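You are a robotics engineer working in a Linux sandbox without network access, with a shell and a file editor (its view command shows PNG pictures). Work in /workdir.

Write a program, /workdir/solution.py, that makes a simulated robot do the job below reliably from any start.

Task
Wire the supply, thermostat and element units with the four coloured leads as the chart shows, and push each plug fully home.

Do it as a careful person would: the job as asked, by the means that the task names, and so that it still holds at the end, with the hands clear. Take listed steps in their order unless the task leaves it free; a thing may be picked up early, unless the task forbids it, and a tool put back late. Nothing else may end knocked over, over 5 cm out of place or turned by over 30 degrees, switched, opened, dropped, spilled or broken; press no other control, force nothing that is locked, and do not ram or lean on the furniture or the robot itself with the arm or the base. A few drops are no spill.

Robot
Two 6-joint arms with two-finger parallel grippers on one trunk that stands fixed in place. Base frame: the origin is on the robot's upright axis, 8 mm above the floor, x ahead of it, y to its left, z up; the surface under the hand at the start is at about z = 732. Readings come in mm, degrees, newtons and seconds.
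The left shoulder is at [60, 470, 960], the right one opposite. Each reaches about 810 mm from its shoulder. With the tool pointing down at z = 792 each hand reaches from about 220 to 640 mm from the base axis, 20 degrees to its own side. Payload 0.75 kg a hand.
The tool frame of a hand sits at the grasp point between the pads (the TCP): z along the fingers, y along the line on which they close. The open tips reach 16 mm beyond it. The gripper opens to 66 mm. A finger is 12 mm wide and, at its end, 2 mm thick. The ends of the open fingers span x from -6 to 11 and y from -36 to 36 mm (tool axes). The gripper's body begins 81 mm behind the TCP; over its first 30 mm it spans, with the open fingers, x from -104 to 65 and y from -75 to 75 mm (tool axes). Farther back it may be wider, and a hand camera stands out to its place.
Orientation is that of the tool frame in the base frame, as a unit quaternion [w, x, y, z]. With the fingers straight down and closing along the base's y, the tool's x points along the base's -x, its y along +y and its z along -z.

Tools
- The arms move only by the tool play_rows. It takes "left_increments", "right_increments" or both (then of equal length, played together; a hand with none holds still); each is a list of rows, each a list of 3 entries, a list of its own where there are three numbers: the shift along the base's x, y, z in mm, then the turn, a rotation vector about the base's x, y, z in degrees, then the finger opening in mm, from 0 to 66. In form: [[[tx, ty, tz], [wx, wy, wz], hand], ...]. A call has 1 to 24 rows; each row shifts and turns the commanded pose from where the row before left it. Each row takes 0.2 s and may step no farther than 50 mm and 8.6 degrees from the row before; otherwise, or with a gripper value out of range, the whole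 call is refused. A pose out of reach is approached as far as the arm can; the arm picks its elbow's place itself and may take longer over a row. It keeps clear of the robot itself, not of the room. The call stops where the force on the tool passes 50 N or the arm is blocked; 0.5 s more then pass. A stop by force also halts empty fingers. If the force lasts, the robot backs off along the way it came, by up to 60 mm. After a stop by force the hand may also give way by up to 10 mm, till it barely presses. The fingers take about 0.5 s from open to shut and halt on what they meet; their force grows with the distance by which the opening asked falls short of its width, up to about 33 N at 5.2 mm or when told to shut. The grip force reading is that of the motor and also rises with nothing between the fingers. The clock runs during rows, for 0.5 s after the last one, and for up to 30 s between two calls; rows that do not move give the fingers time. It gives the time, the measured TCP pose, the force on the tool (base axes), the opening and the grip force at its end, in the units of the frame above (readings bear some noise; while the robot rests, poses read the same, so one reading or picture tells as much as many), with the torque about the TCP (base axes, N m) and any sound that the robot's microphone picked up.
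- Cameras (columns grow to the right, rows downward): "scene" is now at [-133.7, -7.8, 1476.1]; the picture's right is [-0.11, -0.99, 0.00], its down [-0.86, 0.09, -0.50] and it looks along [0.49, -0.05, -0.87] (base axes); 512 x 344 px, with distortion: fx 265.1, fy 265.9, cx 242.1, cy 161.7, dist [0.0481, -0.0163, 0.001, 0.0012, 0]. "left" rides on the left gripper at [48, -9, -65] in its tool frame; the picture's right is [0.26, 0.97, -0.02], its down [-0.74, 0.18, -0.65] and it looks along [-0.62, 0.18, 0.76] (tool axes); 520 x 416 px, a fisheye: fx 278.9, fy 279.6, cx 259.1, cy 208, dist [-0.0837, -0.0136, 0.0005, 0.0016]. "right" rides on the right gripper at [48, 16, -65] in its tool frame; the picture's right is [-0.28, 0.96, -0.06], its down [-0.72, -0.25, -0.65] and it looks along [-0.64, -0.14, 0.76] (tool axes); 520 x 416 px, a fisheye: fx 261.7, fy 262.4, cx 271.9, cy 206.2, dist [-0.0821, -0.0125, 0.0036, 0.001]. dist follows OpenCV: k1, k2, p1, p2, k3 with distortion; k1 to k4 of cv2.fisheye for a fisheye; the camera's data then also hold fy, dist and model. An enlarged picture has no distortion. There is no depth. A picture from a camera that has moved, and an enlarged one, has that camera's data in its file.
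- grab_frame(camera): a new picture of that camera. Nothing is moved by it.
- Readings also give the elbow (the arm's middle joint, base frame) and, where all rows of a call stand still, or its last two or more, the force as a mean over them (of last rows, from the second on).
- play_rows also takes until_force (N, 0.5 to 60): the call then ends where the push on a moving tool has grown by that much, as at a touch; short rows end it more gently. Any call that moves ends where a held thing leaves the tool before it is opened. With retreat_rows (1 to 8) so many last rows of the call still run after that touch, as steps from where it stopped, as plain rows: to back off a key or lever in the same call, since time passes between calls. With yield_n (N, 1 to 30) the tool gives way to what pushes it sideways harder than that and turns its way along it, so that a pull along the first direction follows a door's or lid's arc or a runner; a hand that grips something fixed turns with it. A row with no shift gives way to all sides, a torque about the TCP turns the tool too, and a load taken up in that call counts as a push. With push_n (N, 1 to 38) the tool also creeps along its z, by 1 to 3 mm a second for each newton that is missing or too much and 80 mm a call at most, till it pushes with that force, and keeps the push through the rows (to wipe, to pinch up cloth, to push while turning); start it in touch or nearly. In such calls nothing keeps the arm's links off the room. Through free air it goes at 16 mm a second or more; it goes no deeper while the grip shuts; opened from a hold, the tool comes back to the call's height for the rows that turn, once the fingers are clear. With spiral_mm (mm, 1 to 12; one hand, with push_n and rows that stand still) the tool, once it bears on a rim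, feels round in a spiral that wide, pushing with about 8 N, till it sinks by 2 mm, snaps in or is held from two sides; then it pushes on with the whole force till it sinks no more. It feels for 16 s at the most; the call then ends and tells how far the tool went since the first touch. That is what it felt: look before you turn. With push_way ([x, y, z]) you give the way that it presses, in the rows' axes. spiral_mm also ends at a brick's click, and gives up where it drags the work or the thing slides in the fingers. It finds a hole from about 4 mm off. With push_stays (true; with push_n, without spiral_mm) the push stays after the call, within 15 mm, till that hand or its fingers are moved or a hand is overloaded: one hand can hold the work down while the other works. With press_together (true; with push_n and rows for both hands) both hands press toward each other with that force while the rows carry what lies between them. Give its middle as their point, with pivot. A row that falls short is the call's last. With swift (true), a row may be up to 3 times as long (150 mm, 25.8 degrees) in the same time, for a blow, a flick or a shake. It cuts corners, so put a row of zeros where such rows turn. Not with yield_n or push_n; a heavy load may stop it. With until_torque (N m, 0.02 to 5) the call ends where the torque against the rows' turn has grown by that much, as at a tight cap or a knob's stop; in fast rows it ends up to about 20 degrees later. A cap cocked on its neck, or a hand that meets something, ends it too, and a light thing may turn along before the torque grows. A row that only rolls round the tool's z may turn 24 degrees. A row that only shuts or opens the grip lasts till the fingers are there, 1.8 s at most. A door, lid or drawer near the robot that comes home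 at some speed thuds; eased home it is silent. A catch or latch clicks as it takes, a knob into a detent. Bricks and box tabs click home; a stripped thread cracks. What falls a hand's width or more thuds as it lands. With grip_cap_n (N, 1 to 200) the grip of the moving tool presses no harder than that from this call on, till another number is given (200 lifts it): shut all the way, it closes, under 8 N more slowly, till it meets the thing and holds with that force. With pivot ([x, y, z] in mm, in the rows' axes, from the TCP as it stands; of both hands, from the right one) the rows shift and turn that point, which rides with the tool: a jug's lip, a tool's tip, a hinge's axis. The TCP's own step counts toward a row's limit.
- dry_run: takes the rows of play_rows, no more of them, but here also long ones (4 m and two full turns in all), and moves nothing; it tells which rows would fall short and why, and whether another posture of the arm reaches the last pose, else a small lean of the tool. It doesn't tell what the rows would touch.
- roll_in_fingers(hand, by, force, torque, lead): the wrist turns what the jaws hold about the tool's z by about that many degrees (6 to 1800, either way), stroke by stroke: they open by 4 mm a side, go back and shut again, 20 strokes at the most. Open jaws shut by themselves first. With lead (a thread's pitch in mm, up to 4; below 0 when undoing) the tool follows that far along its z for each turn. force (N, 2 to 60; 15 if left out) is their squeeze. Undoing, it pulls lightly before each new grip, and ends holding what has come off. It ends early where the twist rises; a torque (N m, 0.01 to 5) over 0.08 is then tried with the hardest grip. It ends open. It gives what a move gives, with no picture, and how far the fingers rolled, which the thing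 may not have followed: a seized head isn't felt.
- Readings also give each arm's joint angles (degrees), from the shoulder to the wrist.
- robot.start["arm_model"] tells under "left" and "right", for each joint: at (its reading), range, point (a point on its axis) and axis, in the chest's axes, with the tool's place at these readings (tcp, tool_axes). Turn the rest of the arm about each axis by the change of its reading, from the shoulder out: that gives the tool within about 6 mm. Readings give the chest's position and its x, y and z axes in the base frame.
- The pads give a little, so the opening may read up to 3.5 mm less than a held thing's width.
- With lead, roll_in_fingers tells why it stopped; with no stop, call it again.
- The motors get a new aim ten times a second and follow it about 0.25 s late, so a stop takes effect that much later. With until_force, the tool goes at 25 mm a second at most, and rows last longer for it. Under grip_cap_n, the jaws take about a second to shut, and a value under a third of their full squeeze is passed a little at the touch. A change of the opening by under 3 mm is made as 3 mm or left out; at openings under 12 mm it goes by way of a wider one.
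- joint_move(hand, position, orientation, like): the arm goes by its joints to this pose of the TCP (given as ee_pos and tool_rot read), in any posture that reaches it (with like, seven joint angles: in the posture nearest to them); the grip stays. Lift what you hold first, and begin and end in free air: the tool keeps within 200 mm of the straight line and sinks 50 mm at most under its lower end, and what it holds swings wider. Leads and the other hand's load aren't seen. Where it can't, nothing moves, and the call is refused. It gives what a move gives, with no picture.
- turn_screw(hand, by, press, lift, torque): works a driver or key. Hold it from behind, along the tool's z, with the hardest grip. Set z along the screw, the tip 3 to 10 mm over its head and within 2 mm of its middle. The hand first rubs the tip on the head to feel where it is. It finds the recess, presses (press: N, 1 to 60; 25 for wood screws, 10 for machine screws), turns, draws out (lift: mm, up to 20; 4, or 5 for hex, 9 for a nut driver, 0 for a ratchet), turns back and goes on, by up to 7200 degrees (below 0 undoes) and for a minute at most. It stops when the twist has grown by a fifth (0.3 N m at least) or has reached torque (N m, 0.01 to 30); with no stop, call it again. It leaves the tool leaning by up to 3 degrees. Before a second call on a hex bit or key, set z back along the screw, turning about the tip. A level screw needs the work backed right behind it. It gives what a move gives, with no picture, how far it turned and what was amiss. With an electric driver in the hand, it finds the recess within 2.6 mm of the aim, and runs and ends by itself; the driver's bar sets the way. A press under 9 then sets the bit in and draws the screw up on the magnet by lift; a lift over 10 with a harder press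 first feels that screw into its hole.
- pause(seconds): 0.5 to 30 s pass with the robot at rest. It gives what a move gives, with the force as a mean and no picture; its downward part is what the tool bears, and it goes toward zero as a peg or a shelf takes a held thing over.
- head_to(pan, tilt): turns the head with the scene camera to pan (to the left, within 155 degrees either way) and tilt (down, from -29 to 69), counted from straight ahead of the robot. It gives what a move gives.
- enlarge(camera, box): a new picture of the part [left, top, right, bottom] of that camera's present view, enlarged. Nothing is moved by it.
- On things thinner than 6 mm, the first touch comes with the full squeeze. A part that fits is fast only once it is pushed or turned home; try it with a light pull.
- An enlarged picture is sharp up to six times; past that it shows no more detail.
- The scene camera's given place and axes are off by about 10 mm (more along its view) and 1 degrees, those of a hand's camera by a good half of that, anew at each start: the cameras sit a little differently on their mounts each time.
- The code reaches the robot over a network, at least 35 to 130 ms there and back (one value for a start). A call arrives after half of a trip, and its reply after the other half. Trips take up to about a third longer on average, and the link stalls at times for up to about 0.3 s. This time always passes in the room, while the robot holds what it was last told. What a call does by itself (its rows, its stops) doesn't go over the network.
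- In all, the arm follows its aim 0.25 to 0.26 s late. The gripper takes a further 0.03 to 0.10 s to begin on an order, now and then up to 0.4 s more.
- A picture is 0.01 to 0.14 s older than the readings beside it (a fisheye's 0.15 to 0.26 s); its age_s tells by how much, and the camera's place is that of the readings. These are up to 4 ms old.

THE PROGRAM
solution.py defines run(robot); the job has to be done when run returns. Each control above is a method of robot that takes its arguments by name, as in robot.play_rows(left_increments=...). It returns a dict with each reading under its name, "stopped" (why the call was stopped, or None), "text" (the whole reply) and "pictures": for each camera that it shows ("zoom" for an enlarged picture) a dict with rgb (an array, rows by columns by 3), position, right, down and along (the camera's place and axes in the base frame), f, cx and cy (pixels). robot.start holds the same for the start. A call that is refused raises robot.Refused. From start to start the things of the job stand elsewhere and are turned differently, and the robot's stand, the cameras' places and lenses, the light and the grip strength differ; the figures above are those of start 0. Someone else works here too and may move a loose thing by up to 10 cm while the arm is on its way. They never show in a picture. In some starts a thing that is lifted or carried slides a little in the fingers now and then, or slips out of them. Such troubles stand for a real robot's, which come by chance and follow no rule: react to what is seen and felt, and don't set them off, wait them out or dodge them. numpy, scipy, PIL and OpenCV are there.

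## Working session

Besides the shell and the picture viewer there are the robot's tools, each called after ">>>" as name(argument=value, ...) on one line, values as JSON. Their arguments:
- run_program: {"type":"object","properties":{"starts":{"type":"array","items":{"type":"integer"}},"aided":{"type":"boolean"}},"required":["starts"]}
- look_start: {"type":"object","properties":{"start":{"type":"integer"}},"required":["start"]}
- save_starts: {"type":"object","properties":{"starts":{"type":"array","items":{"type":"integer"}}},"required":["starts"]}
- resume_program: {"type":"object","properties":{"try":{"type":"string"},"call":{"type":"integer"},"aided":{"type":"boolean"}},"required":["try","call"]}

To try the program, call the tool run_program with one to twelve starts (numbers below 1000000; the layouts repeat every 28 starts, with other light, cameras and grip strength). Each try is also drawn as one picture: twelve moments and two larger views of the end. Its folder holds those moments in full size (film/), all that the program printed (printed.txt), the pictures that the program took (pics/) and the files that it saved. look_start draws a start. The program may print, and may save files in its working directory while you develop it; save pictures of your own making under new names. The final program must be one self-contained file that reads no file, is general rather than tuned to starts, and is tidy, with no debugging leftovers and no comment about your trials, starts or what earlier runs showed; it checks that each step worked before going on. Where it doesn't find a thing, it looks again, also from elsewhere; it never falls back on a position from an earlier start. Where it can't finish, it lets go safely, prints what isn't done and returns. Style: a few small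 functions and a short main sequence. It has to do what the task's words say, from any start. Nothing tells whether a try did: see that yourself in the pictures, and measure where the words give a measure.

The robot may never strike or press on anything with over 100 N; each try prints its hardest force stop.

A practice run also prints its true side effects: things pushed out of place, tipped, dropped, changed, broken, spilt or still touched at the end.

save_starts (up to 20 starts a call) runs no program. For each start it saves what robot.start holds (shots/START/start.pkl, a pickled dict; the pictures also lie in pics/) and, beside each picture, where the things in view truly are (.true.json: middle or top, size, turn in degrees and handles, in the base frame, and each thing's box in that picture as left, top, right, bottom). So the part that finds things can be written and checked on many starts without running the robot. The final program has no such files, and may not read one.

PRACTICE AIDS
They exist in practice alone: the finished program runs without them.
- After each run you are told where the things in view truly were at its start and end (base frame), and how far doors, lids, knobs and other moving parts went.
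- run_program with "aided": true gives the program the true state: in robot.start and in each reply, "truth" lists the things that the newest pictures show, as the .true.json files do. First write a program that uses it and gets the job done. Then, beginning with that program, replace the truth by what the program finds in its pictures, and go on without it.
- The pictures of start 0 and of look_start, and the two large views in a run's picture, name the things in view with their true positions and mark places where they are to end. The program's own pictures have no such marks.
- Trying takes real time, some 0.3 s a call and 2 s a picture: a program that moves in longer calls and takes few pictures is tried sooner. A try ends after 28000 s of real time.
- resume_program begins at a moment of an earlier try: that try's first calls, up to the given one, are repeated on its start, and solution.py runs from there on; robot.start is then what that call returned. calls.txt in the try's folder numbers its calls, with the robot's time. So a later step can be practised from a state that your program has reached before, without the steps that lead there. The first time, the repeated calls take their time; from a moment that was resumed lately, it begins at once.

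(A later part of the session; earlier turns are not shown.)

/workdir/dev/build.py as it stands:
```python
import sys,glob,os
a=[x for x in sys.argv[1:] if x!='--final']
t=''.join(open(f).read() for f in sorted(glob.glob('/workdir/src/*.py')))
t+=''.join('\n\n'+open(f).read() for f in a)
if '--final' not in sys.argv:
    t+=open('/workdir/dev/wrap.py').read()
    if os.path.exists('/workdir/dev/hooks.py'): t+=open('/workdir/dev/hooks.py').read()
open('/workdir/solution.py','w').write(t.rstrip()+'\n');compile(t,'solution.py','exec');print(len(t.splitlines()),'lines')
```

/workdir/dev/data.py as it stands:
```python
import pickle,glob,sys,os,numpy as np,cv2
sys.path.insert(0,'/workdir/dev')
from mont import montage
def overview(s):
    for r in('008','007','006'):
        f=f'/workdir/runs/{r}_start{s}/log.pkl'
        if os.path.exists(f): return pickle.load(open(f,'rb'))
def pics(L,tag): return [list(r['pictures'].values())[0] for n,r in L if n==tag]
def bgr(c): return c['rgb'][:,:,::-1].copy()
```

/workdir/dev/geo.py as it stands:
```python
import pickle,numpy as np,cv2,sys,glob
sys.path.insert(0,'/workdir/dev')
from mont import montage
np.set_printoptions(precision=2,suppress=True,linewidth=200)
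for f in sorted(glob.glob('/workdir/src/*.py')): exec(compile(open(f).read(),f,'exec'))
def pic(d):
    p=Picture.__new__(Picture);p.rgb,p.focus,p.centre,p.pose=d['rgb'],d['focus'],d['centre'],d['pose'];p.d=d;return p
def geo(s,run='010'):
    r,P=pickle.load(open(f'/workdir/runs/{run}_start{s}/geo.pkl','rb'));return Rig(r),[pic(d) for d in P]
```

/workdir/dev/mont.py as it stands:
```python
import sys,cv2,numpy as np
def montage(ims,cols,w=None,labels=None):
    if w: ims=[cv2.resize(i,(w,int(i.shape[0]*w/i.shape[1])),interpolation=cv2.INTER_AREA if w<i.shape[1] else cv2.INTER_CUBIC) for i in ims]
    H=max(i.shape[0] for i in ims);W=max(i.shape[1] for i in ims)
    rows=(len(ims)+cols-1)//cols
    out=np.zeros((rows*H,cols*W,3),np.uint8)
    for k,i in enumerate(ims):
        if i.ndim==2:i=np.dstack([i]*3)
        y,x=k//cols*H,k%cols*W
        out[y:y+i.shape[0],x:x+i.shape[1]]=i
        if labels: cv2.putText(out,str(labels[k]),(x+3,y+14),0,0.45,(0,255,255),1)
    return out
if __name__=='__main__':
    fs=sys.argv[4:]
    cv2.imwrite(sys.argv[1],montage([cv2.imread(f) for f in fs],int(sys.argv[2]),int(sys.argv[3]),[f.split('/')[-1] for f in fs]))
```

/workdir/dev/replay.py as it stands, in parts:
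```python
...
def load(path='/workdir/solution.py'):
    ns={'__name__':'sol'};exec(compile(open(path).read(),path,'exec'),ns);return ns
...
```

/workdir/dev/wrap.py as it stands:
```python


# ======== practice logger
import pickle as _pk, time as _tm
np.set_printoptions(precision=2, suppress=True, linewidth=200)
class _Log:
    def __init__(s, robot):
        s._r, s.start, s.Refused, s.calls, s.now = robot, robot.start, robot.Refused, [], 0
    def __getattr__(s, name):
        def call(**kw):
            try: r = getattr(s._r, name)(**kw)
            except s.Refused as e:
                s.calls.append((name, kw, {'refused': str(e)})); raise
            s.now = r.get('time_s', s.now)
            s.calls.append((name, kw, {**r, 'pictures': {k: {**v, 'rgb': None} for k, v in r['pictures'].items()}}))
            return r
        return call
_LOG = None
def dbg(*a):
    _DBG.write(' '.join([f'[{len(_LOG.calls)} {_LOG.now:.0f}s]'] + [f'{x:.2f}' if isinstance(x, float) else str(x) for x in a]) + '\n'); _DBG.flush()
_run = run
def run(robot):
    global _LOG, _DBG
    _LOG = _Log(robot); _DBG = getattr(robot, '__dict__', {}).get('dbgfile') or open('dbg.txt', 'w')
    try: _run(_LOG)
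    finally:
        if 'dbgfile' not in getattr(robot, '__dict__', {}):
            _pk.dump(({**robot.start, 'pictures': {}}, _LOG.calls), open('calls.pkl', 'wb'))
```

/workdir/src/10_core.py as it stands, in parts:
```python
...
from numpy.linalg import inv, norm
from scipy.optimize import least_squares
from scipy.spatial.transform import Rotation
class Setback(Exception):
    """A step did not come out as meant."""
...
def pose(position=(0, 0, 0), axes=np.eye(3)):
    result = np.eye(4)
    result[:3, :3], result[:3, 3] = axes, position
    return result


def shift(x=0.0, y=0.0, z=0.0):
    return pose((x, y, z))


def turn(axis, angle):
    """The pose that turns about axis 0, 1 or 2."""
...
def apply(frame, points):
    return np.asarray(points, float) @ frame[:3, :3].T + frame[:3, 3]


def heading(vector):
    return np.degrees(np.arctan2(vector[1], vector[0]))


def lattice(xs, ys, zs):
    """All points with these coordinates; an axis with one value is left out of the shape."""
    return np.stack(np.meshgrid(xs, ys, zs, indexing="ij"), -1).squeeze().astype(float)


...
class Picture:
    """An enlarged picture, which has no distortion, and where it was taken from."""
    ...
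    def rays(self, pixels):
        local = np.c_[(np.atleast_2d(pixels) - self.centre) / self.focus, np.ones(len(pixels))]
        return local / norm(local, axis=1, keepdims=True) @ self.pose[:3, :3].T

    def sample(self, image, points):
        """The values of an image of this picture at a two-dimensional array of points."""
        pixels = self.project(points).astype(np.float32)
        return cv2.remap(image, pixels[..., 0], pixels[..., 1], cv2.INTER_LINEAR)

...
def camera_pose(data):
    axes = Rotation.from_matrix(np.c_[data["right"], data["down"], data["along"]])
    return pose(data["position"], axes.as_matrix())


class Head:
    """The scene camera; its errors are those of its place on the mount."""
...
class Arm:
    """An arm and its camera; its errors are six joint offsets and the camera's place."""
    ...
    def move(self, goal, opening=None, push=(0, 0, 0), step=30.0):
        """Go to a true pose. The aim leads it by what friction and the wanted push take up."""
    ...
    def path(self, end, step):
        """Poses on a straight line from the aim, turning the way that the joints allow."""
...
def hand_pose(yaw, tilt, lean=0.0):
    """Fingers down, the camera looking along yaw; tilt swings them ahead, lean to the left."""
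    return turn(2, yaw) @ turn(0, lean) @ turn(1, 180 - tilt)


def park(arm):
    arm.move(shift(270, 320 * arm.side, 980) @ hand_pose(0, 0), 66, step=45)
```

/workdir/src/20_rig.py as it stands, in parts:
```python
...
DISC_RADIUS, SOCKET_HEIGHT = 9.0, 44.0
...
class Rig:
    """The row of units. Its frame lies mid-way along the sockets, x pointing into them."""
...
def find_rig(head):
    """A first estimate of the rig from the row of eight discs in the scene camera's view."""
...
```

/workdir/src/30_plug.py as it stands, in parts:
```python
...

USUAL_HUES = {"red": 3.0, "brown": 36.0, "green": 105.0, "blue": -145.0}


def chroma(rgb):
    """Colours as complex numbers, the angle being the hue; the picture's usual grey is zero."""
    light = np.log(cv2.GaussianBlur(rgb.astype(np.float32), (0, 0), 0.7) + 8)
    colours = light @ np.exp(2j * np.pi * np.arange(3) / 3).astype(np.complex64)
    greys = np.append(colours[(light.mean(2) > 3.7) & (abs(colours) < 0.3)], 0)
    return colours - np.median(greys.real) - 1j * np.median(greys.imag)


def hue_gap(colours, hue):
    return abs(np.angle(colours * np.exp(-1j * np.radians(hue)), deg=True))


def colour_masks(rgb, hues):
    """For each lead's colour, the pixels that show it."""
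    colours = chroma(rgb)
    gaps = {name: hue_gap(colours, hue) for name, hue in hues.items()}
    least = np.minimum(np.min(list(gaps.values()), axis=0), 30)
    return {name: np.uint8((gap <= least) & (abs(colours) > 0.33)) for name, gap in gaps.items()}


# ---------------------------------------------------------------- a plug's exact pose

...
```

View /workdir/view/m.png

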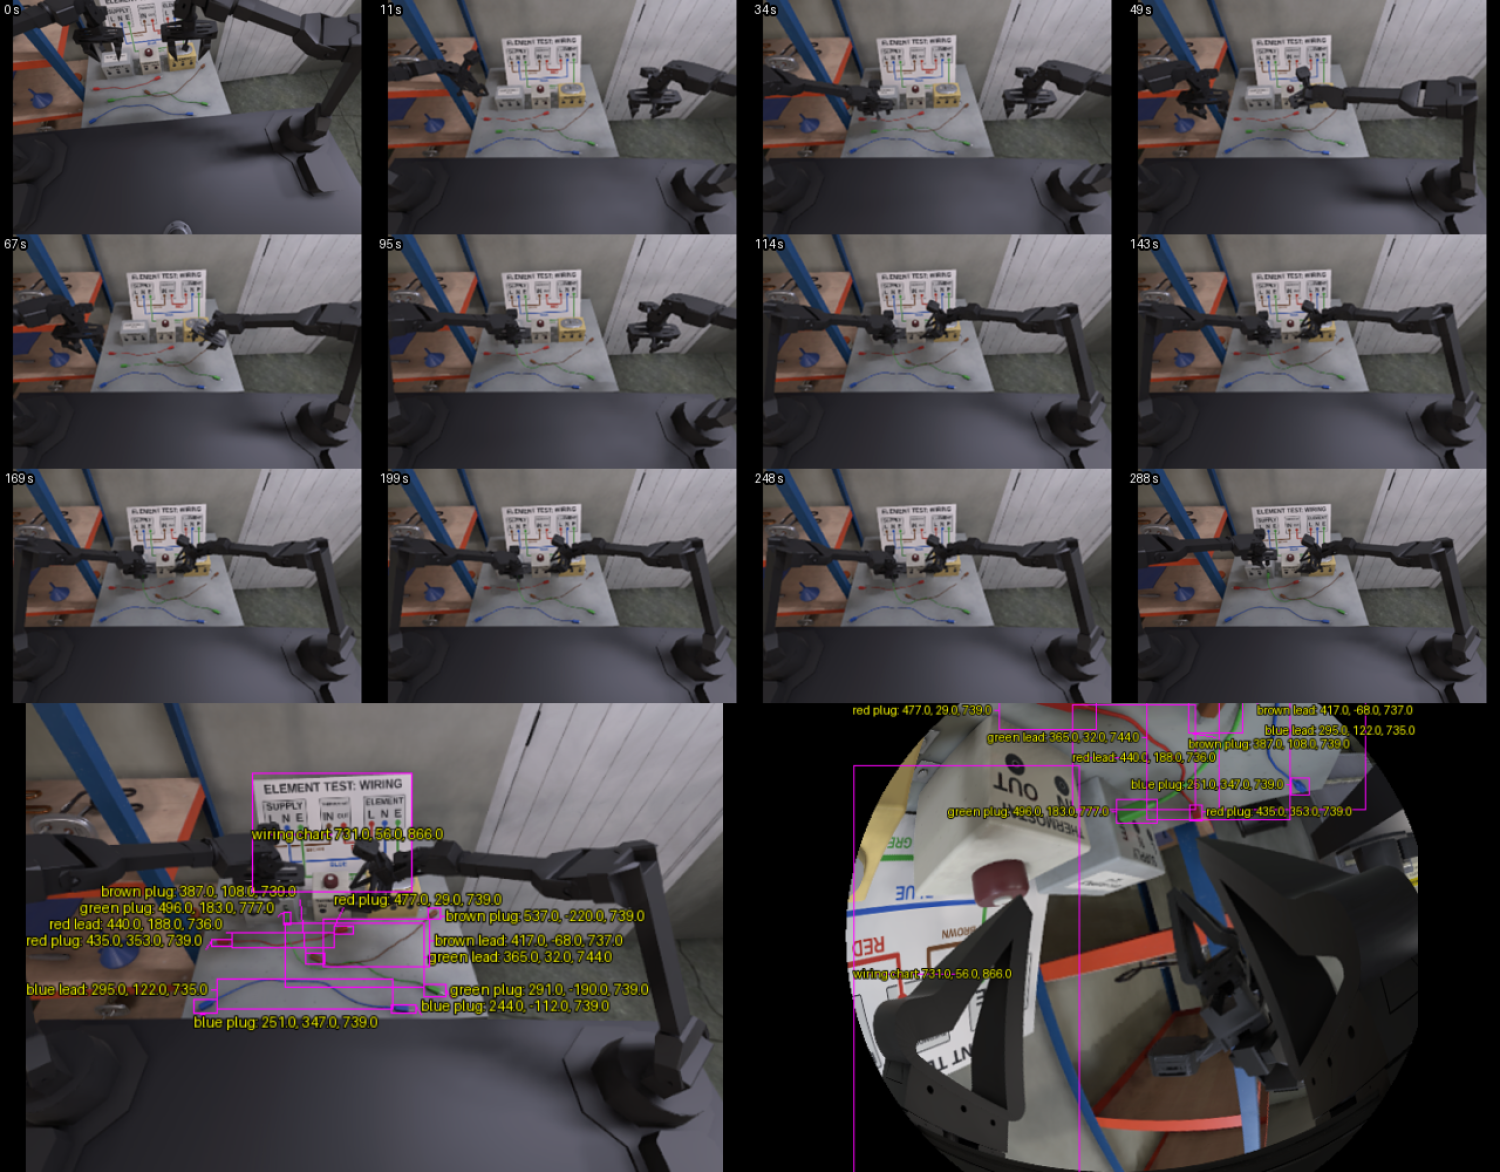

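```bash
cd /workdir && cat > dev/e9.py <<'E'
def run(robot):
    arms=[Arm(robot,'left'),Arm(robot,'right')];L,R=arms
    for a in arms: park(a)
    head=Head(robot);P=[]
    def keep(c,box):
        p=Picture(robot.enlarge(camera=c.name,box=box)['pictures']['zoom'],c);P.append(dict(tag=c.name,rgb=p.rgb,pose=p.pose,focus=p.focus,centre=p.centre))
    L.move(shift(330,200,1000)@hand_pose(0,0));keep(head,[0,0,300,300]);park(L)
    for x,z in((330,800),(300,900)):
        R.move(shift(x,-200,z)@hand_pose(110,25));keep(R,[60,20,460,400])
    park(R)
    for x,z in((330,850),(480,900)):
        L.move(shift(x,200,z)@hand_pose(80,30));keep(L,[60,20,460,400])
    L.move(shift(330,200,800)@hand_pose(0,0))
    for x in(-40,-60,-80,-100,-120,-140):
        dbg(x,robot.dry_run(left_increments=[[[x,0,-40],[0,0,0],30]])['text'][:300])
    _pk.dump((np.array([500,0,780,0,165,1]),P),open('geo.pkl','wb'))
E
python3 dev/build.py dev/e9.py
```

```text
556 lines
```

>>> run_program(starts=[11], aided=true)

```text
start 11: the program ran to its end; ended at 30 s after 25 calls; force stops 0; side effects: none; picture: runs/014_start11/film.png
truly, at the start (base frame, mm): blue lead middle [298.0, 17.0, 736.0]; blue plug middle [192.0, 217.0, 740.0], turned -5.0 degrees; blue plug middle [318.0, -216.0, 740.0], turned -91.0 degrees; red lead middle [344.0, -4.0, 736.0]; red plug middle [317.0, 149.0, 740.0], turned -46.0 degrees; red plug middle [275.0, -129.0, 740.0], turned -148.0 degrees; green lead middle [402.0, 30.0, 737.0]; green plug middle [354.0, 259.0, 740.0], turned 92.0 degrees; green plug middle [507.0, -166.0, 740.0], turned 28.0 degrees; brown lead middle [393.0, 121.0, 737.0]; brown plug middle [315.0, 296.0, 740.0], turned -49.0 degrees; brown plug middle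 [415.0, -60.0, 740.0], turned -91.0 degrees
truly, at the end (base frame, mm): blue lead middle [298.0, 17.0, 736.0]; blue plug middle [192.0, 217.0, 740.0], turned -5.0 degrees; blue plug middle [318.0, -216.0, 740.0], turned -91.0 degrees; red lead middle [344.0, -4.0, 736.0]; red plug middle [317.0, 149.0, 740.0], turned -46.0 degrees; red plug middle [275.0, -129.0, 740.0], turned -148.0 degrees; green lead middle [402.0, 30.0, 737.0]; green plug middle [354.0, 259.0, 740.0], turned 92.0 degrees; green plug middle [507.0, -166.0, 740.0], turned 28.0 degrees; brown lead middle [393.0, 121.0, 737.0]; brown plug middle [315.0, 296.0, 740.0], turned -49.0 degrees; brown plug middle [415.0, -60.0, 740.0], turned -91.0 degrees
```

```bash
cd /workdir && cat runs/014_start11/dbg.txt; cat > dev/t14.py <<'E'
from geo import *
rig,P=geo(11,'014')
cv2.imwrite('view/m.png',montage([(255*(p.rgb[:,:,::-1]/255)**.6).astype(np.uint8) for p in P],3))
for p in P: print(p.pose[:3,3],p.rgb.shape)
E
python3 dev/t14.py
```

```text
[20 29s] -40 every row is in reach
[21 29s] -60 every row is in reach
[22 29s] -80 every row is in reach
[23 29s] -100 every row is in reach
[24 29s] -120 every row is in reach
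[25 29s] -140 left hand would fall short: row 1 (row 1: the arm would meet the robot's body; short by 15.0 mm and 0.0 degrees; no clear posture reaches the last pose from here; it does with the tool turned by [-21.0, 21.0, -1.0] degrees about the base axes)
[-120.3   -0.1 1490.6] (346, 512, 3)
[ 343.8 -272.   840.4] (520, 520, 3)
[ 314.2 -271.3  939.2] (520, 520, 3)
[325.7 121.8 881.8] (520, 520, 3)
[475.7 121.4 929.5] (520, 520, 3)
```

View /workdir/view/m.png

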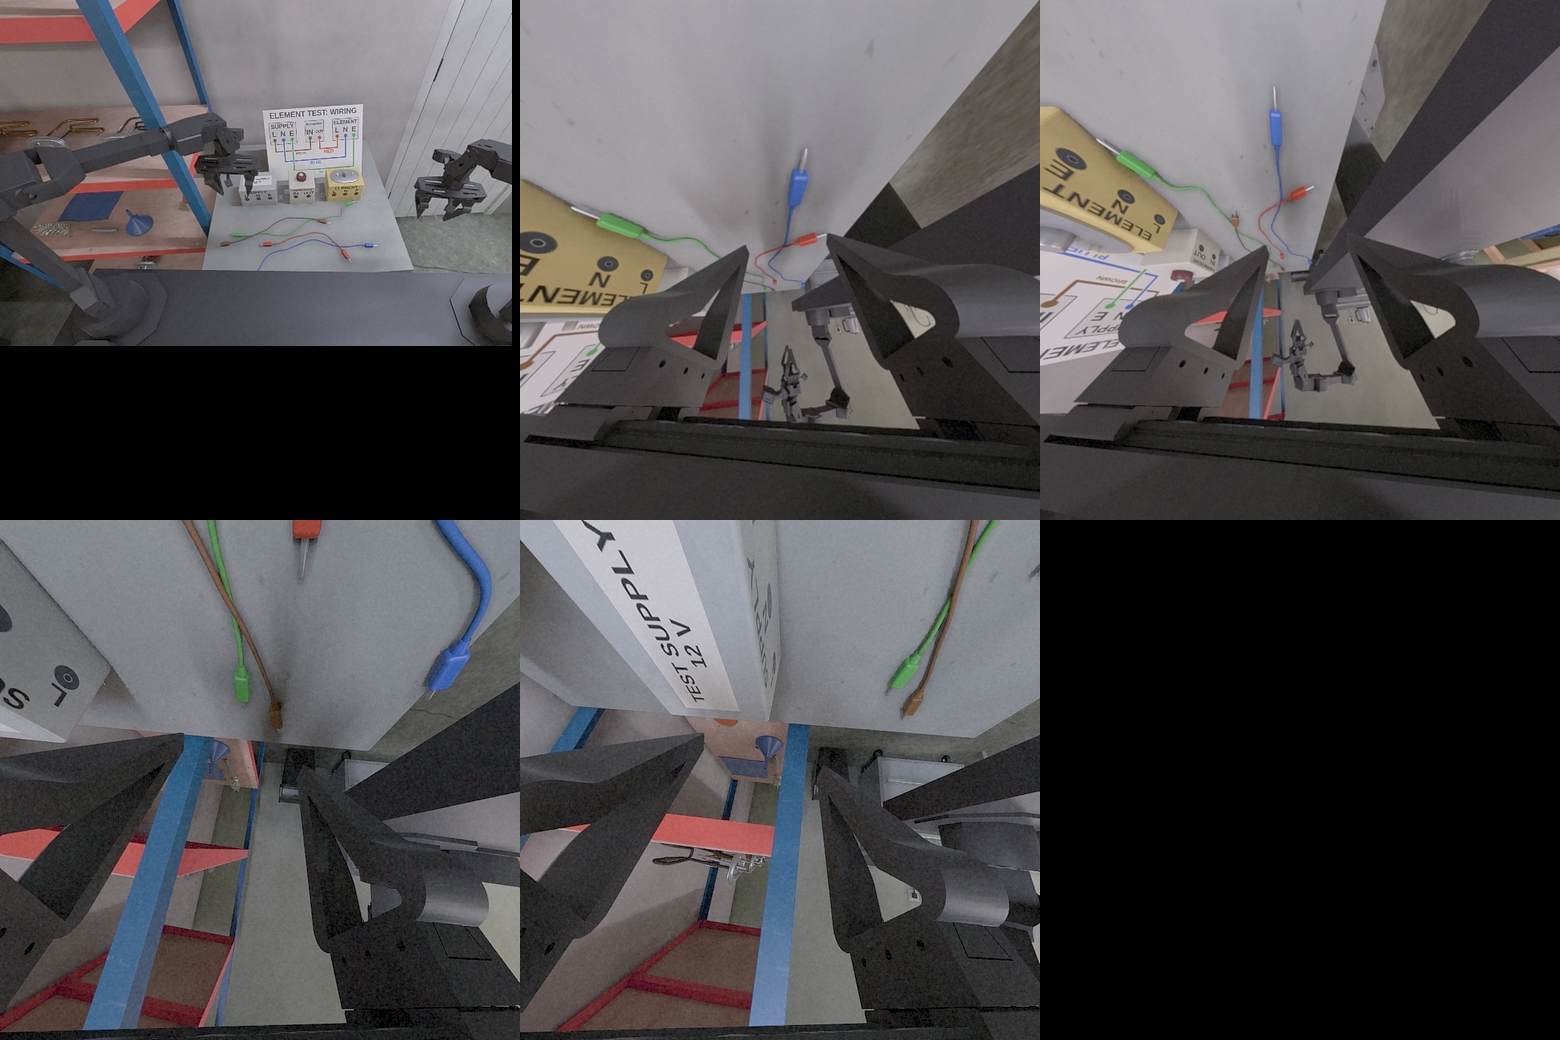

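```bash
cd /workdir && cat > dev/t15.py <<'E'
from geo import *
from data import *
rig,P=geo(11,'014')
def tri(obs,ax):
    A=[];b=[]
    for i,px in obs:
        d=P[i].rays(np.array([px],float))[0][ax];e=P[i].pose[:3,3][ax];n=np.array([-d[1],d[0]])/norm(d);A.append(n);b.append(n@e)
    x=np.linalg.lstsq(np.array(A),b,rcond=None)[0];return x,np.array(A)@x-b
print('top',tri([(0,(300,271)),(2,(519,55)),(3,(519,266)),(4,(519,276))],[0,2]))
print('bot',tri([(1,(519,168)),(2,(440,0)),(3,(519,165)),(4,(519,228))],[0,2]))
print('table front',tri([(1,(505,0)),(2,(346,0)),(3,(519,78)),(4,(519,185))],[0,2]))
print('post',tri([(0,(105,0)),(3,(165,380)),(4,(272,330))],[0,1]))
ims=[]
for s in range(28):
    L=overview(s);c=pics(L,'grab');c=[x for x in c if x['rgb'].shape[0]==344] or [L[0][1]['pictures']['scene']];c=c[0]
    p=pic(dict(rgb=c['rgb'],focus=c['f'],centre=(c['cx'],c['cy']),pose=camera_pose(c)))
    T=L[0][1]['truth'];z=min(t['centre'][2] for t in T if 'plug' in t['name'])-7
    im=p.sample(p.rgb,lattice(np.arange(800,150,-5),np.arange(700,-500,-5),z))[:,:,::-1].copy()
    for y in(500,400,300,0,-300,-400): cv2.line(im,((700-y)//5,100),((700-y)//5,130),(0,255,255))
    ims.append(im)
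cv2.imwrite('view/m.png',montage(ims,6,labels=range(28)))
E
python3 dev/t15.py
```

```text
top (array([188.53, 831.18]), array([-1.99,  6.59, -4.04, -2.4 ]))
bot (array([198.16, 778.05]), array([-1.5 , -0.  , -0.61,  2.1 ]))
table front (array([247.13, 762.21]), array([-16.59,  -1.1 ,  14.35,   3.36]))
post (array([430.61, 355.99]), array([ 11.21, -23.25,  16.19]))
```

View /workdir/view/m.png

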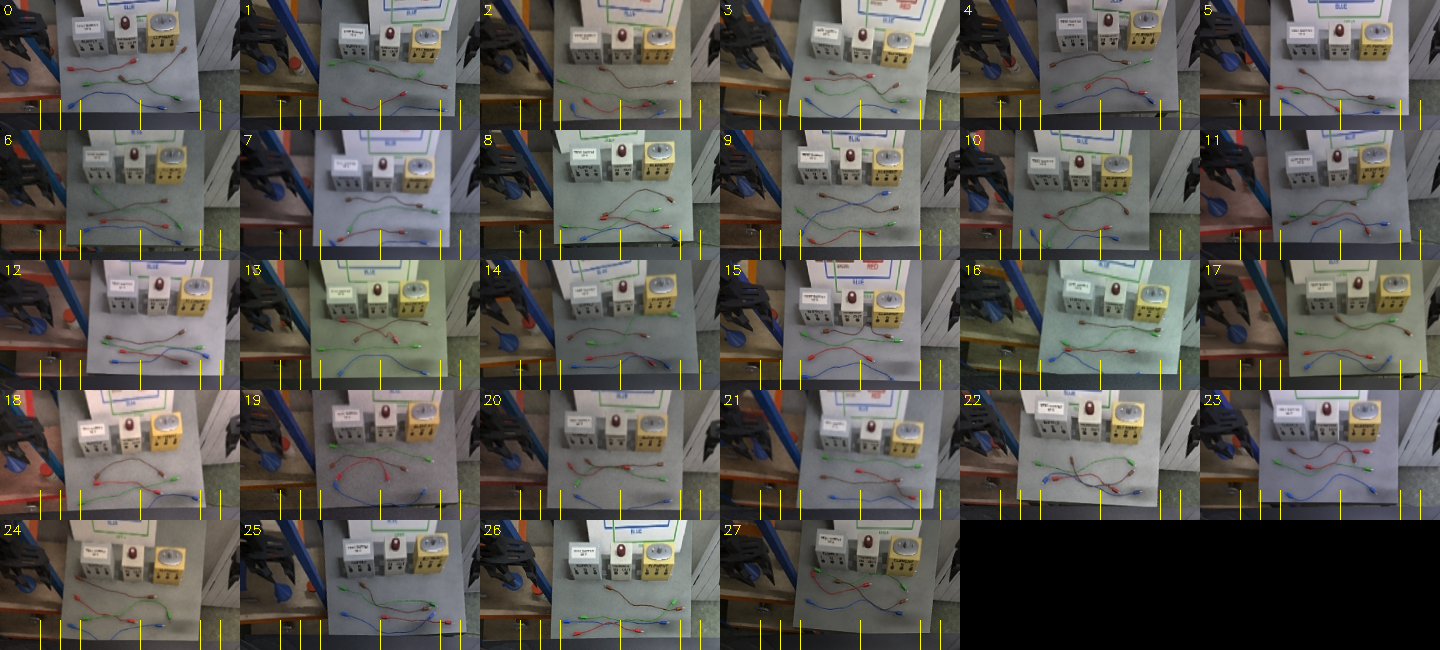

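```bash
cd /workdir && cat > dev/t16.py <<'E'
from geo import *
from data import *
def bearing(rgb,rays,lo=10,hi=130):
    c=chroma(rgb);m=(abs(c)>.45)&(hue_gap(c,-152)<20);v,u=np.nonzero(m)
    d=rays(np.c_[u,v].astype(float));b=np.degrees(np.arctan2(d[:,1],d[:,0]));el=np.degrees(np.arcsin(d[:,2]))
    H=(np.histogram2d(b,el,[np.arange(lo,hi,.5),np.arange(-80,60,1)])[0]>0).sum(1)
    k=np.convolve(H,np.ones(5),'same').argmax();a=z=k
    while a>0 and H[a-1]>.5*H[k]:a-=1
    while z<len(H)-1 and H[z+1]>.5*H[k]:z+=1
    return lo+a*.5,lo+z*.5+.5,H[k]
rig,P=geo(11,'014');O=[]
for p in P: O.append((p.pose[:2,3],bearing(p.rgb,p.rays)));print(O[-1])
def tri(O):
    A=np.array([[-np.sin(np.radians((b[0]+b[1])/2)),np.cos(np.radians((b[0]+b[1])/2))] for e,b in O]);B=np.array([a@e for a,(e,b) in zip(A,O)])
    x=np.linalg.lstsq(A,B,rcond=None)[0];return x,[round(norm(x-e)*np.radians(b[1]-b[0])) for e,b in O]
print(tri(O))
class H:
    errors=None
    def joints(s):pass
    def corrected(s,r,j,e):return r
RG={}
for s in range(28):
    L=overview(s);O=[]
    for k in('scene','left','right'):
        c=L[0][1]['pictures'][k];T=camera_pose(c);K=np.array([[c['f'],0,c['cx']],[0,c['fy'],c['cy']],[0,0,1]]);D=np.array(c['dist'],float)
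        def rays(px):
            n=(cv2.undistortPoints(px[:,None],K,D) if k=='scene' else cv2.fisheye.undistortPoints(px[:,None],K,D))[:,0];d=np.c_[n,np.ones(len(n))];return d/norm(d,axis=1,keepdims=True)@T[:3,:3].T
        b=bearing(c['rgb'],rays)
        if b[2]>12:O.append((T[:2,3],b))
    x,w=tri(O)
    look=lambda h,pts:Picture(pics(L,'units')[0],H())
    try:
        rig=find_rig(None);RG[s]=rig.values;T=L[0][1]['truth'];pl=apply(inv(rig.frame),[t['centre'] for t in T if 'plug' in t['name']])
        print(s,rig.values[:4].round(),'post',x.round(),w,'in rig',apply(inv(rig.frame),(*x,0))[:2].round(),'plugs',pl.min(0)[:2].round(),pl.max(0)[:2].round())
    except Setback: print(s,'no rig',x,w)
pickle.dump(RG,open('dev/rigs.pkl','wb'))
E
python3 dev/t16.py
```

```text
(array([-120.3,   -0.1]), (np.float64(31.5), np.float64(35.5), np.int64(38)))
(array([ 343.8, -272. ]), (np.float64(85.0), np.float64(88.0), np.int64(38)))
(array([ 314.2, -271.3]), (np.float64(82.0), np.float64(85.0), np.int64(43)))
(array([325.7, 121.8]), (np.float64(62.5), np.float64(71.5), np.int64(64)))
(array([475.7, 121.4]), (np.float64(91.0), np.float64(99.0), np.int64(72)))
(array([412.39, 357.76]), [45, 33, 33, 39, 34])Traceback (most recent call last):
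  File "/workdir/dev/t16.py", line 33, in <module>
    rig=find_rig(None);RG[s]=rig.values;T=L[0][1]['truth'];pl=apply(inv(rig.frame),[t['centre'] for t in T if 'plug' in t['name']])
  File "/workdir/src/20_rig.py", line 98, in find_rig
    picture = look(head, apply(plane, lattice(0, (-half_width, half_width), (-80, 80))))
  File "/workdir/src/10_core.py", line 166, in look
    pixels, size = frame_pixels(camera, points), np.array(camera.lens["rgb"].shape[1::-1])
                   ~~~~~~~~~~~~^^^^^^^^^^^^^^^^
  File "/workdir/src/10_core.py", line 156, in frame_pixels
    local, lens = apply(inv(camera.eye()), np.reshape(points, (-1, 3))), camera.lens
                            ^^^^^^^^^^
AttributeError: 'NoneType' object has no attribute 'eye'
```

```bash
cd /workdir && sed -i 's/^    look=lambda h,pts:/    import geo as _g;_g.look=lambda h,pts:/' dev/t16.py && python3 dev/t16.py | tail -28
```

```text
0 no rig [329.23 249.57] [32, 4, 35]
1 no rig [448.   313.65] [47, 18]
2 no rig [-472.27 -191.09] [29, 20]
3 no rig [-43.92  62.4 ] [5, 14]
4 no rig [480.93 329.76] [43, 32]
5 no rig [533.65 427.31] [56, 52]
6 no rig [509.3  412.93] [53, 23]
7 no rig [-124.65  -26.89] [0, 22]
8 no rig [-123.38  -19.33] [0, 18]
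9 no rig [536.11 451.52] [56, 60]
10 no rig [-158.59  -24.72] [3, 16]
11 no rig [420.85 362.77] [46, 38]
12 no rig [-4971.78 -2404.09] [329, 254]
13 no rig [448.02 369.89] [48, 10]
14 no rig [-39.37  63.01] [7]
15 no rig [441.66 405.72] [42, 21]
16 no rig [358.38 169.53] [32, 4, 27]
17 no rig [509.45 307.07] [44, 17, 55]
18 no rig [467.9  452.55] [53, 56]
19 no rig [497.22 368.88] [50, 56]
20 no rig [478.94 388.05] [45, 30]
21 no rig [548.53 367.93] [54, 34]
22 no rig [553.71 445.08] [49, 29, 54]
23 no rig [-35.69  50.5 ] [5]
24 no rig [241.01 205.32] [29, 7, 10]
25 no rig [422.41 281.63] [43, 28]
26 no rig [757.29 389.33] [67, 19, 18]
27 no rig [590.77 380.16] [50, 54]
```

```bash
cd /workdir && cat dev/e3.py | head -40; sed -i "s/pics(L,'units')\[0\]/pics(L,'rig')[0]/" dev/t16.py && python3 dev/t16.py | tail -28
```

```text
def main(b):
    b.go2({'left':([280,330,1000],ori(0,0)),'right':([280,-330,1000],ori(0,0))})
    b.log('head',b.r.head_to(pan=0,tilt=50))
    s=b.grab('scene')
    f=s['f']
    b.zoom('scene',proj(s,[620,0,830])[0],f*.38,tag='rig')
    b.zoom('scene',proj(s,[700,0,900])[0],f*.38,tag='chart')
    for y in (170,0,-170): b.zoom('scene',proj(s,[550,y,780])[0],f*.16,tag='units')
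    b.zoom('scene',proj(s,[370,0,740])[0],f*.55,tag='table')
    for y in (190,-190): b.zoom('scene',proj(s,[360,y,740])[0],f*.31,tag='half')
    b.go2({'left':([330,130,900],ori(0,0)),'right':([330,-130,900],ori(0,0))})
    for h in('left','right'): b.grab(h)
    for w in (66,30,12):
        b.w={'left':w,'right':w}
        if w<66: b.go2({h:tuple(b.cmd[h]) for h in b.cmd},n=1)
        for h in('left','right'):
            c=b.r.start['pictures'][h]
            P=np.array(b.r.start[h+'_ee_pos'])+R_of(b.r.start[h+'_tool_rot'])@[3,0,5]
            b.zoom(h,proj(c,P)[0],{66:135,30:80,12:60}[w],{66:90,30:80,12:60}[w],tag='fing')
0 [522.  62. 780.   3.] post [329. 250.] [32, 4, 35] in rig [-181.  199.] plugs [-287. -282.] [ -1. 300.]
1 [498. -41. 773.  -3.] post [448. 314.] [47, 18] in rig [-67. 352.] plugs [-287. -308.] [-36. 278.]
2 [476.  -9. 776.  -0.] post [-472. -191.] [29, 20] in rig [-949. -182.] plugs [-227. -258.] [ -0. 300.]
3 [493.  -6. 777.  -7.] post [-44.  62.] [5, 14] in rig [-541.    5.] plugs [-224. -224.] [-60. 285.]
4 [544. -37. 779.   2.] post [481. 330.] [43, 32] in rig [-51. 369.] plugs [-265. -211.] [-54. 286.]
5 [491.   3. 781.  -0.] post [534. 427.] [56, 52] in rig [ 40. 425.] plugs [-253. -276.] [-47. 292.]
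6 [533.  25. 783.  -0.] post [509. 413.] [53, 23] in rig [-25. 388.] plugs [-282. -227.] [-17. 248.]
7 [491. -11. 777.  -2.] post [-125.  -27.] [0, 22] in rig [-615.  -32.] plugs [-263. -268.] [-49. 252.]
8 [538.  -9. 778.   1.] post [-123.  -19.] [0, 18] in rig [-662.    7.] plugs [-288. -257.] [-96. 295.]
9 [519.  43. 786.  -1.] post [536. 452.] [56, 60] in rig [ 10. 408.] plugs [-271. -255.] [-37. 232.]
10 [496.  92. 775.  -2.] post [-159.  -25.] [3, 16] in rig [-651. -133.] plugs [-270. -249.] [ 14. 225.]
11 [520.   9. 773.   4.] post [421. 363.] [46, 38] in rig [-74. 360.] plugs [-312. -210.] [-25. 301.]
12 [529. -83. 782.  -2.] post [-4972. -2404.] [329, 254] in rig [-5422. -2499.] plugs [-250. -254.] [-93. 265.]
13 [513.  10. 776.   2.] post [448. 370.] [48, 10] in rig [-55. 361.] plugs [-286. -251.] [ -4. 291.]
14 [506. -16. 785.   4.] post [-39.  63.] [7] in rig [-538.  120.] plugs [-269. -247.] [-24. 279.]
15 [471.  38. 780.  -2.] post [442. 406.] [42, 21] in rig [-40. 367.] plugs [-260. -232.] [-19. 246.]
16 [503. -62. 779.  -7.] post [358. 170.] [32, 4, 27] in rig [-171.  214.] plugs [-267. -222.] [-42. 292.]
17 [533. -80. 782.   2.] post [509. 307.] [44, 17, 55] in rig [-13. 387.] plugs [-264. -263.] [-20. 287.]
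18 [484.  42. 774.   5.] post [468. 453.] [53, 56] in rig [ 20. 410.] plugs [-278. -310.] [-91. 266.]
19 [527. -26. 786.   2.] post [497. 369.] [50, 56] in rig [-13. 395.] plugs [-235. -225.] [ -1. 257.]
20 [505.  20. 770.  -2.] post [479. 388.] [45, 30] in rig [-38. 367.] plugs [-235. -282.] [-46. 226.]
21 [481. -46. 772.  -5.] post [549. 368.] [54, 34] in rig [ 30. 418.] plugs [-273. -293.] [-22. 238.]
22 [536.  48. 799.  -4.] post [554. 445.] [49, 29, 54] in rig [ -8. 397.] plugs [-238. -264.] [-98. 237.]
23 [541.  58. 788.  -0.] post [-36.  50.] [5] in rig [-577.  -11.] plugs [-262. -215.] [-44. 266.]
24 [491.  36. 778.  -4.] post [241. 205.] [29, 7, 10] in rig [-261.  151.] plugs [-221. -190.] [ 18. 295.]
25 [526. -70. 785.   3.] post [422. 282.] [43, 28] in rig [-83. 357.] plugs [-257. -249.] [-47. 283.]
26 [495.  -4. 781.  -0.] post [757. 389.] [67, 19, 18] in rig [261. 395.] plugs [-254. -264.] [-23. 302.]
27 [535. -31. 775.  -5.] post [591. 380.] [50, 54] in rig [ 17. 414.] plugs [-202. -198.] [-20. 278.]
```

```bash
cd /workdir
python3 - <<'E'
import sys;sys.path.insert(0,'dev')
from data import *
ims=[bgr(pics(overview(s),'chart')[0]) for s in(0,7,13,16,23,27)]
cv2.imwrite('view/m.png',montage(ims,3,500))
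E
```

```text
(no output)
```

View /workdir/view/m.png

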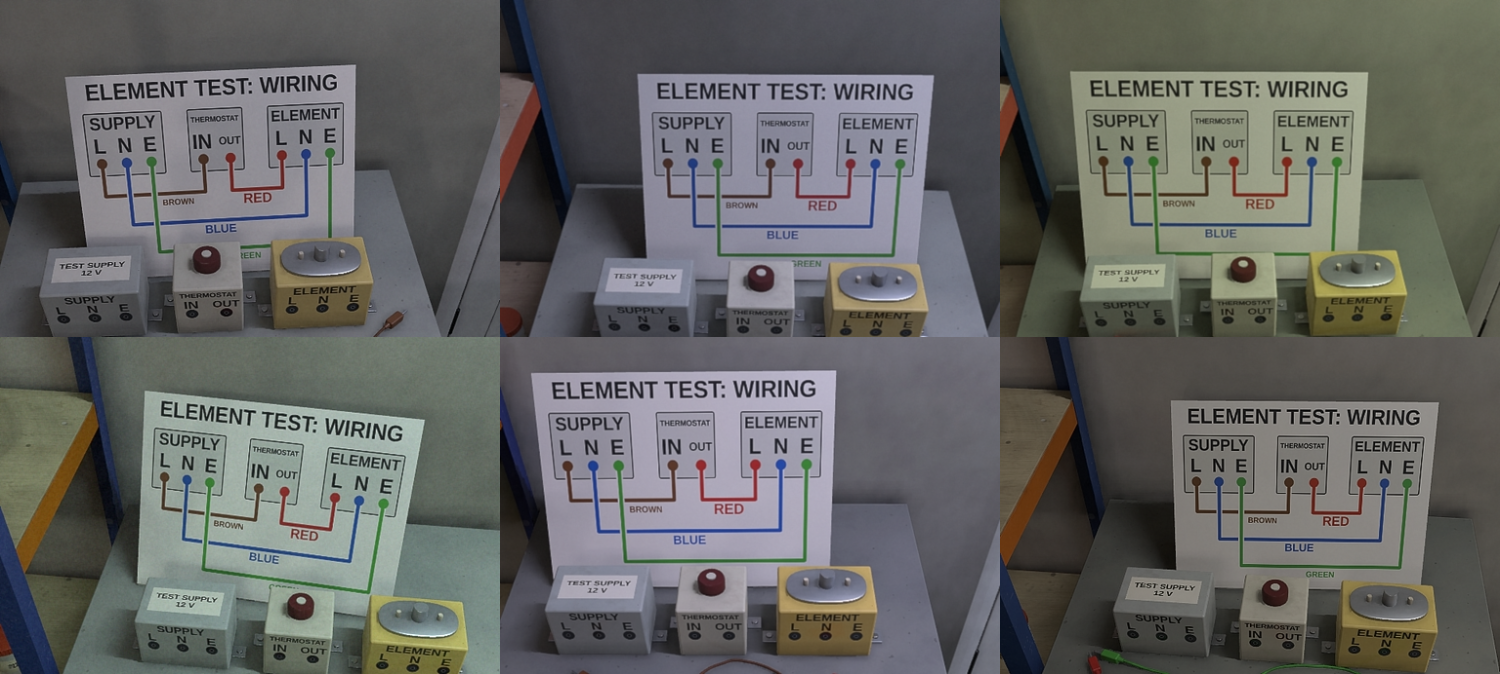

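```bash
cd /workdir && python3 - <<'E'
s=open('src/30_plug.py').read()
a=s.index('def colour_masks');b=s.index('# ---------------------------------------------------------------- a plug')
s=s[:a]+'''def colour_masks(colours, hues):
    """For each lead's colour, the pixels that show it."""
    soft = gaussian_filter(colours, 1.0)
    gaps = {name: hue_gap(soft, hue) for name, hue in hues.items()}
    least = np.minimum(np.min(list(gaps.values()), axis=0), 30)
    return {name: np.uint8((gap <= least) & (abs(colours) > VIVID)) for name, gap in gaps.items()}


def learn_hues(colours):
    """The hues that the four leads have in this light."""
    colours, hues = colours[abs(colours) > 1.3 * VIVID], dict(USUAL_HUES)
    warm = np.angle(colours[hue_gap(colours, 20) < 48], deg=True)
    if len(warm) < 300:
        raise Setback("the leads are not in view")
    hues["red"], hues["brown"] = np.percentile(warm, (15, 90))
    for _ in range(4):
        nearest = np.argmin([hue_gap(colours, hue) for hue in hues.values()], axis=0)
        hues = {name: np.angle(colours[nearest == index].sum() + np.exp(1j * np.radians(hue)), True)
                for index, (name, hue) in enumerate(hues.items())}
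    return hues


def read_chart(head, rig):
    """The colour of each socket's lead, from the row of eight dots on the chart."""
    names = list(USUAL_HUES) * 2
    for half_width, vivid in itertools.product((290, 400), (0.3, 0.2, 0.4)):
        sheet = apply(rig.frame, lattice(240, (-half_width, half_width), (60, 220)))
        picture = look(head, sheet)
        colours = chroma(picture.rgb)
        pixel = apply(inv(picture.pose), sheet)[..., 2].mean() / picture.focus
        inside = cv2.distanceTransform(np.uint8(abs(colours) > vivid), cv2.DIST_L2, 5) * pixel
        stats, centres = cv2.connectedComponentsWithStats(np.uint8(inside > 5.3))[2:]
        dots = centres[stats[:, 2:4].max(1) * pixel < 14]
        dots = dots[np.argsort(dots[:, 0])]
        for first, last in itertools.combinations(dots, 2):
            across = (last - first)[::-1] * (-1, 1) / norm(last - first)
            row = dots[abs((dots - first) @ across) * pixel < 4].round().astype(int)
            if len(row) == 8 and 280 < np.ptp(row[:, 0]) * pixel < 480:
                gaps = np.array([hue_gap(colours[row[:, 1], row[:, 0]], USUAL_HUES[name])
                                 for name in names]).T
                chosen = linear_sum_assignment(gaps ** 2)
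                if gaps[chosen].max() < 35:
                    return [names[index] for index in chosen[1]]
    raise Setback("the chart could not be read")


'''+s[b:]
s=s.replace('"blue": -145.0}\n','"blue": -145.0}\nVIVID = 0.3                                            # the least saturation of a lead\n')
open('src/30_plug.py','w').write(s)
s=open('src/10_core.py').read()
s=s.replace('from scipy.optimize import least_squares','from scipy.ndimage import gaussian_filter\nfrom scipy.optimize import least_squares, linear_sum_assignment')
open('src/10_core.py','w').write(s)
E
cat > src/40_table.py <<'E'


# ---------------------------------------------------------------- the leads on the table

def flatten(picture, rig, grid):
    """A picture's colours at points above the table; grey where the units hide them."""
    points, eye = apply(inv(rig.frame), grid), apply(inv(rig.frame), picture.pose[:3, 3])
    shown = (abs(points[..., 1]) < 335) & (points[..., 0] > -335)
    for height in (-7, 20, 50, 90):
        sight_line = points + (eye - points) * height / (eye[2] - points[..., 2:])
        shown &= (sight_line[..., 0] < -2) | (abs(sight_line[..., 1]) > 242)
    colours = chroma(picture.rgb)
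    return (picture.sample(np.float32(np.dstack([colours.real, colours.imag])), grid)
            @ (1, 1j) * shown)


class Plan:
    """The leads as seen from above, on a millimetre grid at the height of a lying plug's axis."""

    def __init__(self, grid, colours, hues):
        self.grid, self.masks = grid, colour_masks(colours, hues)
        self.yaw = heading(grid[1, 0] - grid[0, 0])
        self.frame = shift(*grid[0, 0]) @ turn(2, self.yaw)

    def at(self, image, points):
        cells = apply(inv(self.frame), points)[..., :2].round().astype(int)
        return image[tuple(np.moveaxis(np.clip(cells, 0, np.array(image.shape) - 1), -1, 0))]

    def room(self, colour):
        """For each cell, the distance to the nearest lead of another colour."""
        others = sum(mask for name, mask in self.masks.items() if name != colour)
        return cv2.distanceTransform(cv2.medianBlur(np.uint8(others == 0), 3), cv2.DIST_L2, 5)

    def plugs(self, colour):
        """Rough poses of the plugs of a colour: thick blobs, pointing away from their cords."""
        mask, result = self.masks[colour], []
        disc = cv2.getStructuringElement(cv2.MORPH_ELLIPSE, (11, 11))
        thick = cv2.morphologyEx(cv2.medianBlur(mask, 5), cv2.MORPH_OPEN, disc)
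        count, blobs = cv2.connectedComponents(cv2.dilate(thick, disc))
        for blob in range(1, count):
            body = self.grid[blobs * thick == blob]
            if 200 < len(body) < 1300:
                poses = [shift(*body.mean(0)) @ turn(2, yaw) for yaw in range(0, 360, 3)]
                spine = lattice(np.r_[-34:-12, 8:16], (-1.5, 0, 1.5), 0)
                cover = [self.at(mask, apply(plug, spine)).mean() for plug in poses]
                cover = gaussian_filter(cover, 1.5, mode="wrap")
                result.append((cover.max(), poses[cover.argmax()]))
        return [plug for cover, plug in sorted(result, key=lambda r: -r[0]) if cover > 0.55][:2]

    def cord(self, colour, near):
        """The pose of the bare, straight piece of cord next to a point, x along it, or None."""
        points = self.grid[self.masks[colour] > 0]
        gaps = norm(points - near, axis=1)
        if not np.any(gaps < 12):
            return None
        points, middle = points[gaps < 30], points[gaps.argmin()]
        middle = points[norm(points - middle, axis=1) < 7].mean(0)
        piece = points[norm(points - middle, axis=1) < 13]
        if len(piece) < 60:
            return None
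        spreads, axes = np.linalg.eigh(np.cov(piece[:, :2].T))
        return shift(*middle) @ turn(2, heading(axes[:, 1])) if spreads[0] < 5.5 else None


def survey(head, rig, hues=None):
    """A plan of the whole table from the scene camera, and the leads' hues."""
    grid = apply(rig.frame, lattice(np.arange(-335, 110), np.arange(-336, 336), 7 - SOCKET_HEIGHT))
    colours = np.hstack([flatten(look(head, half[half[..., 0] > 205]), rig, half)
                         for half in np.hsplit(grid, 2)])
    hues = hues or learn_hues(colours)
    return Plan(grid, colours, hues), hues
E
cat > dev/t17.py <<'E'
from geo import *
from data import *
import geo as _g,time
class H:
    errors=None
    def joints(s):pass
    def corrected(s,r,j,e):return r
COL=dict(red=(0,0,255),brown=(20,110,170),green=(0,200,0),blue=(255,80,0))
def draw(plan):
    im=np.full(plan.grid.shape[:2]+(3,),40,np.uint8)
    for c,m in plan.masks.items(): im[m>0]=COL[c]
    px=lambda p:tuple(int(v) for v in apply(inv(plan.frame),p)[1::-1].round())
    for c in plan.masks:
        for F in plan.plugs(c): cv2.arrowedLine(im,px(F[:3,3]),px(apply(F,(40,0,0))),(255,255,255),2)
    return im[::-1,::-1].copy()
if __name__=='__main__':
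  RG=pickle.load(open('dev/rigs.pkl','rb'));ims=[]
  for s in range(28):
    L=overview(s);rig=Rig(RG[s]);T=L[0][1]['truth']
    _g.look=lambda h,pts:Picture(pics(L,'chart')[0],H())
    try: ch=''.join(c[:2] for c in read_chart(None,rig))
    except Setback: ch='FAIL'
    _g.look=lambda h,pts:Picture(pics(L,'half')[int(pts[...,1].mean()<rig.values[1])],H())
    t=time.time();plan,hues=survey(None,rig);E=[]
    for c in hues:
        for F in plan.plugs(c): E.append(min([apply(F,(8,0,0))-t_['centre'] for t_ in T if t_['name']==c+' plug'],key=norm,default=np.zeros(3))[:2])
    E=np.array(E);print(s,ch,np.round(list(hues.values())),len(E),norm(E-np.median(E,0),axis=1).round(),round(time.time()-t,2))
    ims.append(draw(plan))
  cv2.imwrite('view/m.png',montage(ims,5,300,labels=range(28)))
E
python3 dev/t17.py
```

```text
0 brblgrbrrereblgr [   3.   26.  110. -143.] 8 [5. 2. 2. 3. 3. 3. 5. 2.] 0.14
1 brblgrbrrereblgr [  -3.   22.  104. -146.] 7 [0. 2. 1. 2. 2. 2. 1.] 0.12
2 brblgrbrrereblgr [  -2.   21.  108. -144.] 8 [ 5.  4.  5.  7. 10.  6.  6.  6.] 0.13
3 brblgrbrrereblgr [  -1.   22.  107. -143.] 8 [6. 2. 4. 4. 4. 5. 3. 5.] 0.12
4 brblgrbrrereblgr [   9.   29.  115. -139.] 8 [1. 1. 3. 2. 1. 2. 1. 3.] 0.12
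5 brblgrbrrereblgr [   3.   26.  110. -143.] 8 [3. 1. 2. 1. 2. 3. 2. 3.] 0.13
6 brblgrbrrereblgr [  11.   29.  116. -139.] 8 [2. 2. 4. 3. 3. 4. 3. 4.] 0.14
7 brblgrbrrereblgr [   7.   28.  117. -138.] 8 [2. 1. 3. 2. 3. 3. 2. 1.] 0.12
8 brblgrbrrereblgr [  -1.   23.  110. -143.] 8 [2. 2. 2. 0. 3. 3. 1. 1.] 0.13
9 brblgrbrrereblgr [   9.   28.  117. -139.] 8 [2. 5. 1. 2. 3. 2. 3. 3.] 0.12
10 brblgrbrrereblgr [  -1.   22.  109. -144.] 7 [5. 3. 5. 4. 5. 3. 2.] 0.15
11 brblgrbrrereblgr [   4.   31.  110. -142.] 7 [4. 3. 0. 6. 6. 5. 4.] 0.12
12 brblgrbrrereblgr [   7.   26.  116. -140.] 8 [4. 2. 3. 3. 3. 4. 4. 2.] 0.13
13 brblgrbrrereblgr [  -5.   16.  108. -142.] 7 [2. 3. 3. 4. 2. 3. 2.] 0.12
14 brblgrbrrereblgr [  -5.   19.  105. -144.] 8 [3. 3. 3. 4. 3. 6. 4. 3.] 0.12
15 brblgrbrrereblgr [   5.   28.  110. -144.] 8 [ 4.  1.  5.  6.  6.  4.  4. 11.] 0.12
16 brblgrbrrereblgr [   3.   28.  109. -144.] 7 [2. 3. 0. 2. 3. 2. 2.] 0.12
17 brblgrbrrereblgr [   6.   27.  110. -141.] 8 [3. 1. 1. 3. 3. 4. 3. 3.] 0.12
18 brblgrbrrereblgr [   3.   24.  110. -141.] 7 [ 9.  0.  2.  9. 11.  2.  4.] 0.11
19 brblgrbrrereblgr [  -5.   19.  105. -147.] 8 [0. 1. 1. 1. 1. 2. 3. 2.] 0.12
20 brblgrbrrereblgr [   3.   30.  107. -144.] 8 [9. 4. 4. 6. 5. 5. 4. 6.] 0.12
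21 brblgrbrrereblgr [   3.   24.  111. -141.] 7 [1. 5. 1. 3. 4. 3. 1.] 0.11
22 brblgrbrrereblgr [   2.   22.  109. -143.] 8 [1. 1. 2. 4. 4. 2. 4. 4.] 0.12
23 brblgrbrrereblgr [   1.   26.  107. -145.] 8 [  7.   1. 305.   1.   2.   5.   1.   6.] 0.14
24 brblgrbrrereblgr [  -4.   21.  105. -145.] 8 [1. 3. 2. 2. 1. 0. 2. 0.] 0.12
25 brblgrbrrereblgr [   8.   29.  114. -141.] 8 [3. 2. 3. 3. 5. 2. 4. 4.] 0.12
26 brblgrbrrereblgr [  -2.   22.  110. -145.] 8 [3. 3. 4. 3. 2. 3. 3. 3.] 0.13
27 brblgrbrrereblgr [   3.   29.  110. -142.] 8 [  3.   2. 313.   2.   2.   7.   5.   4.] 0.13
```

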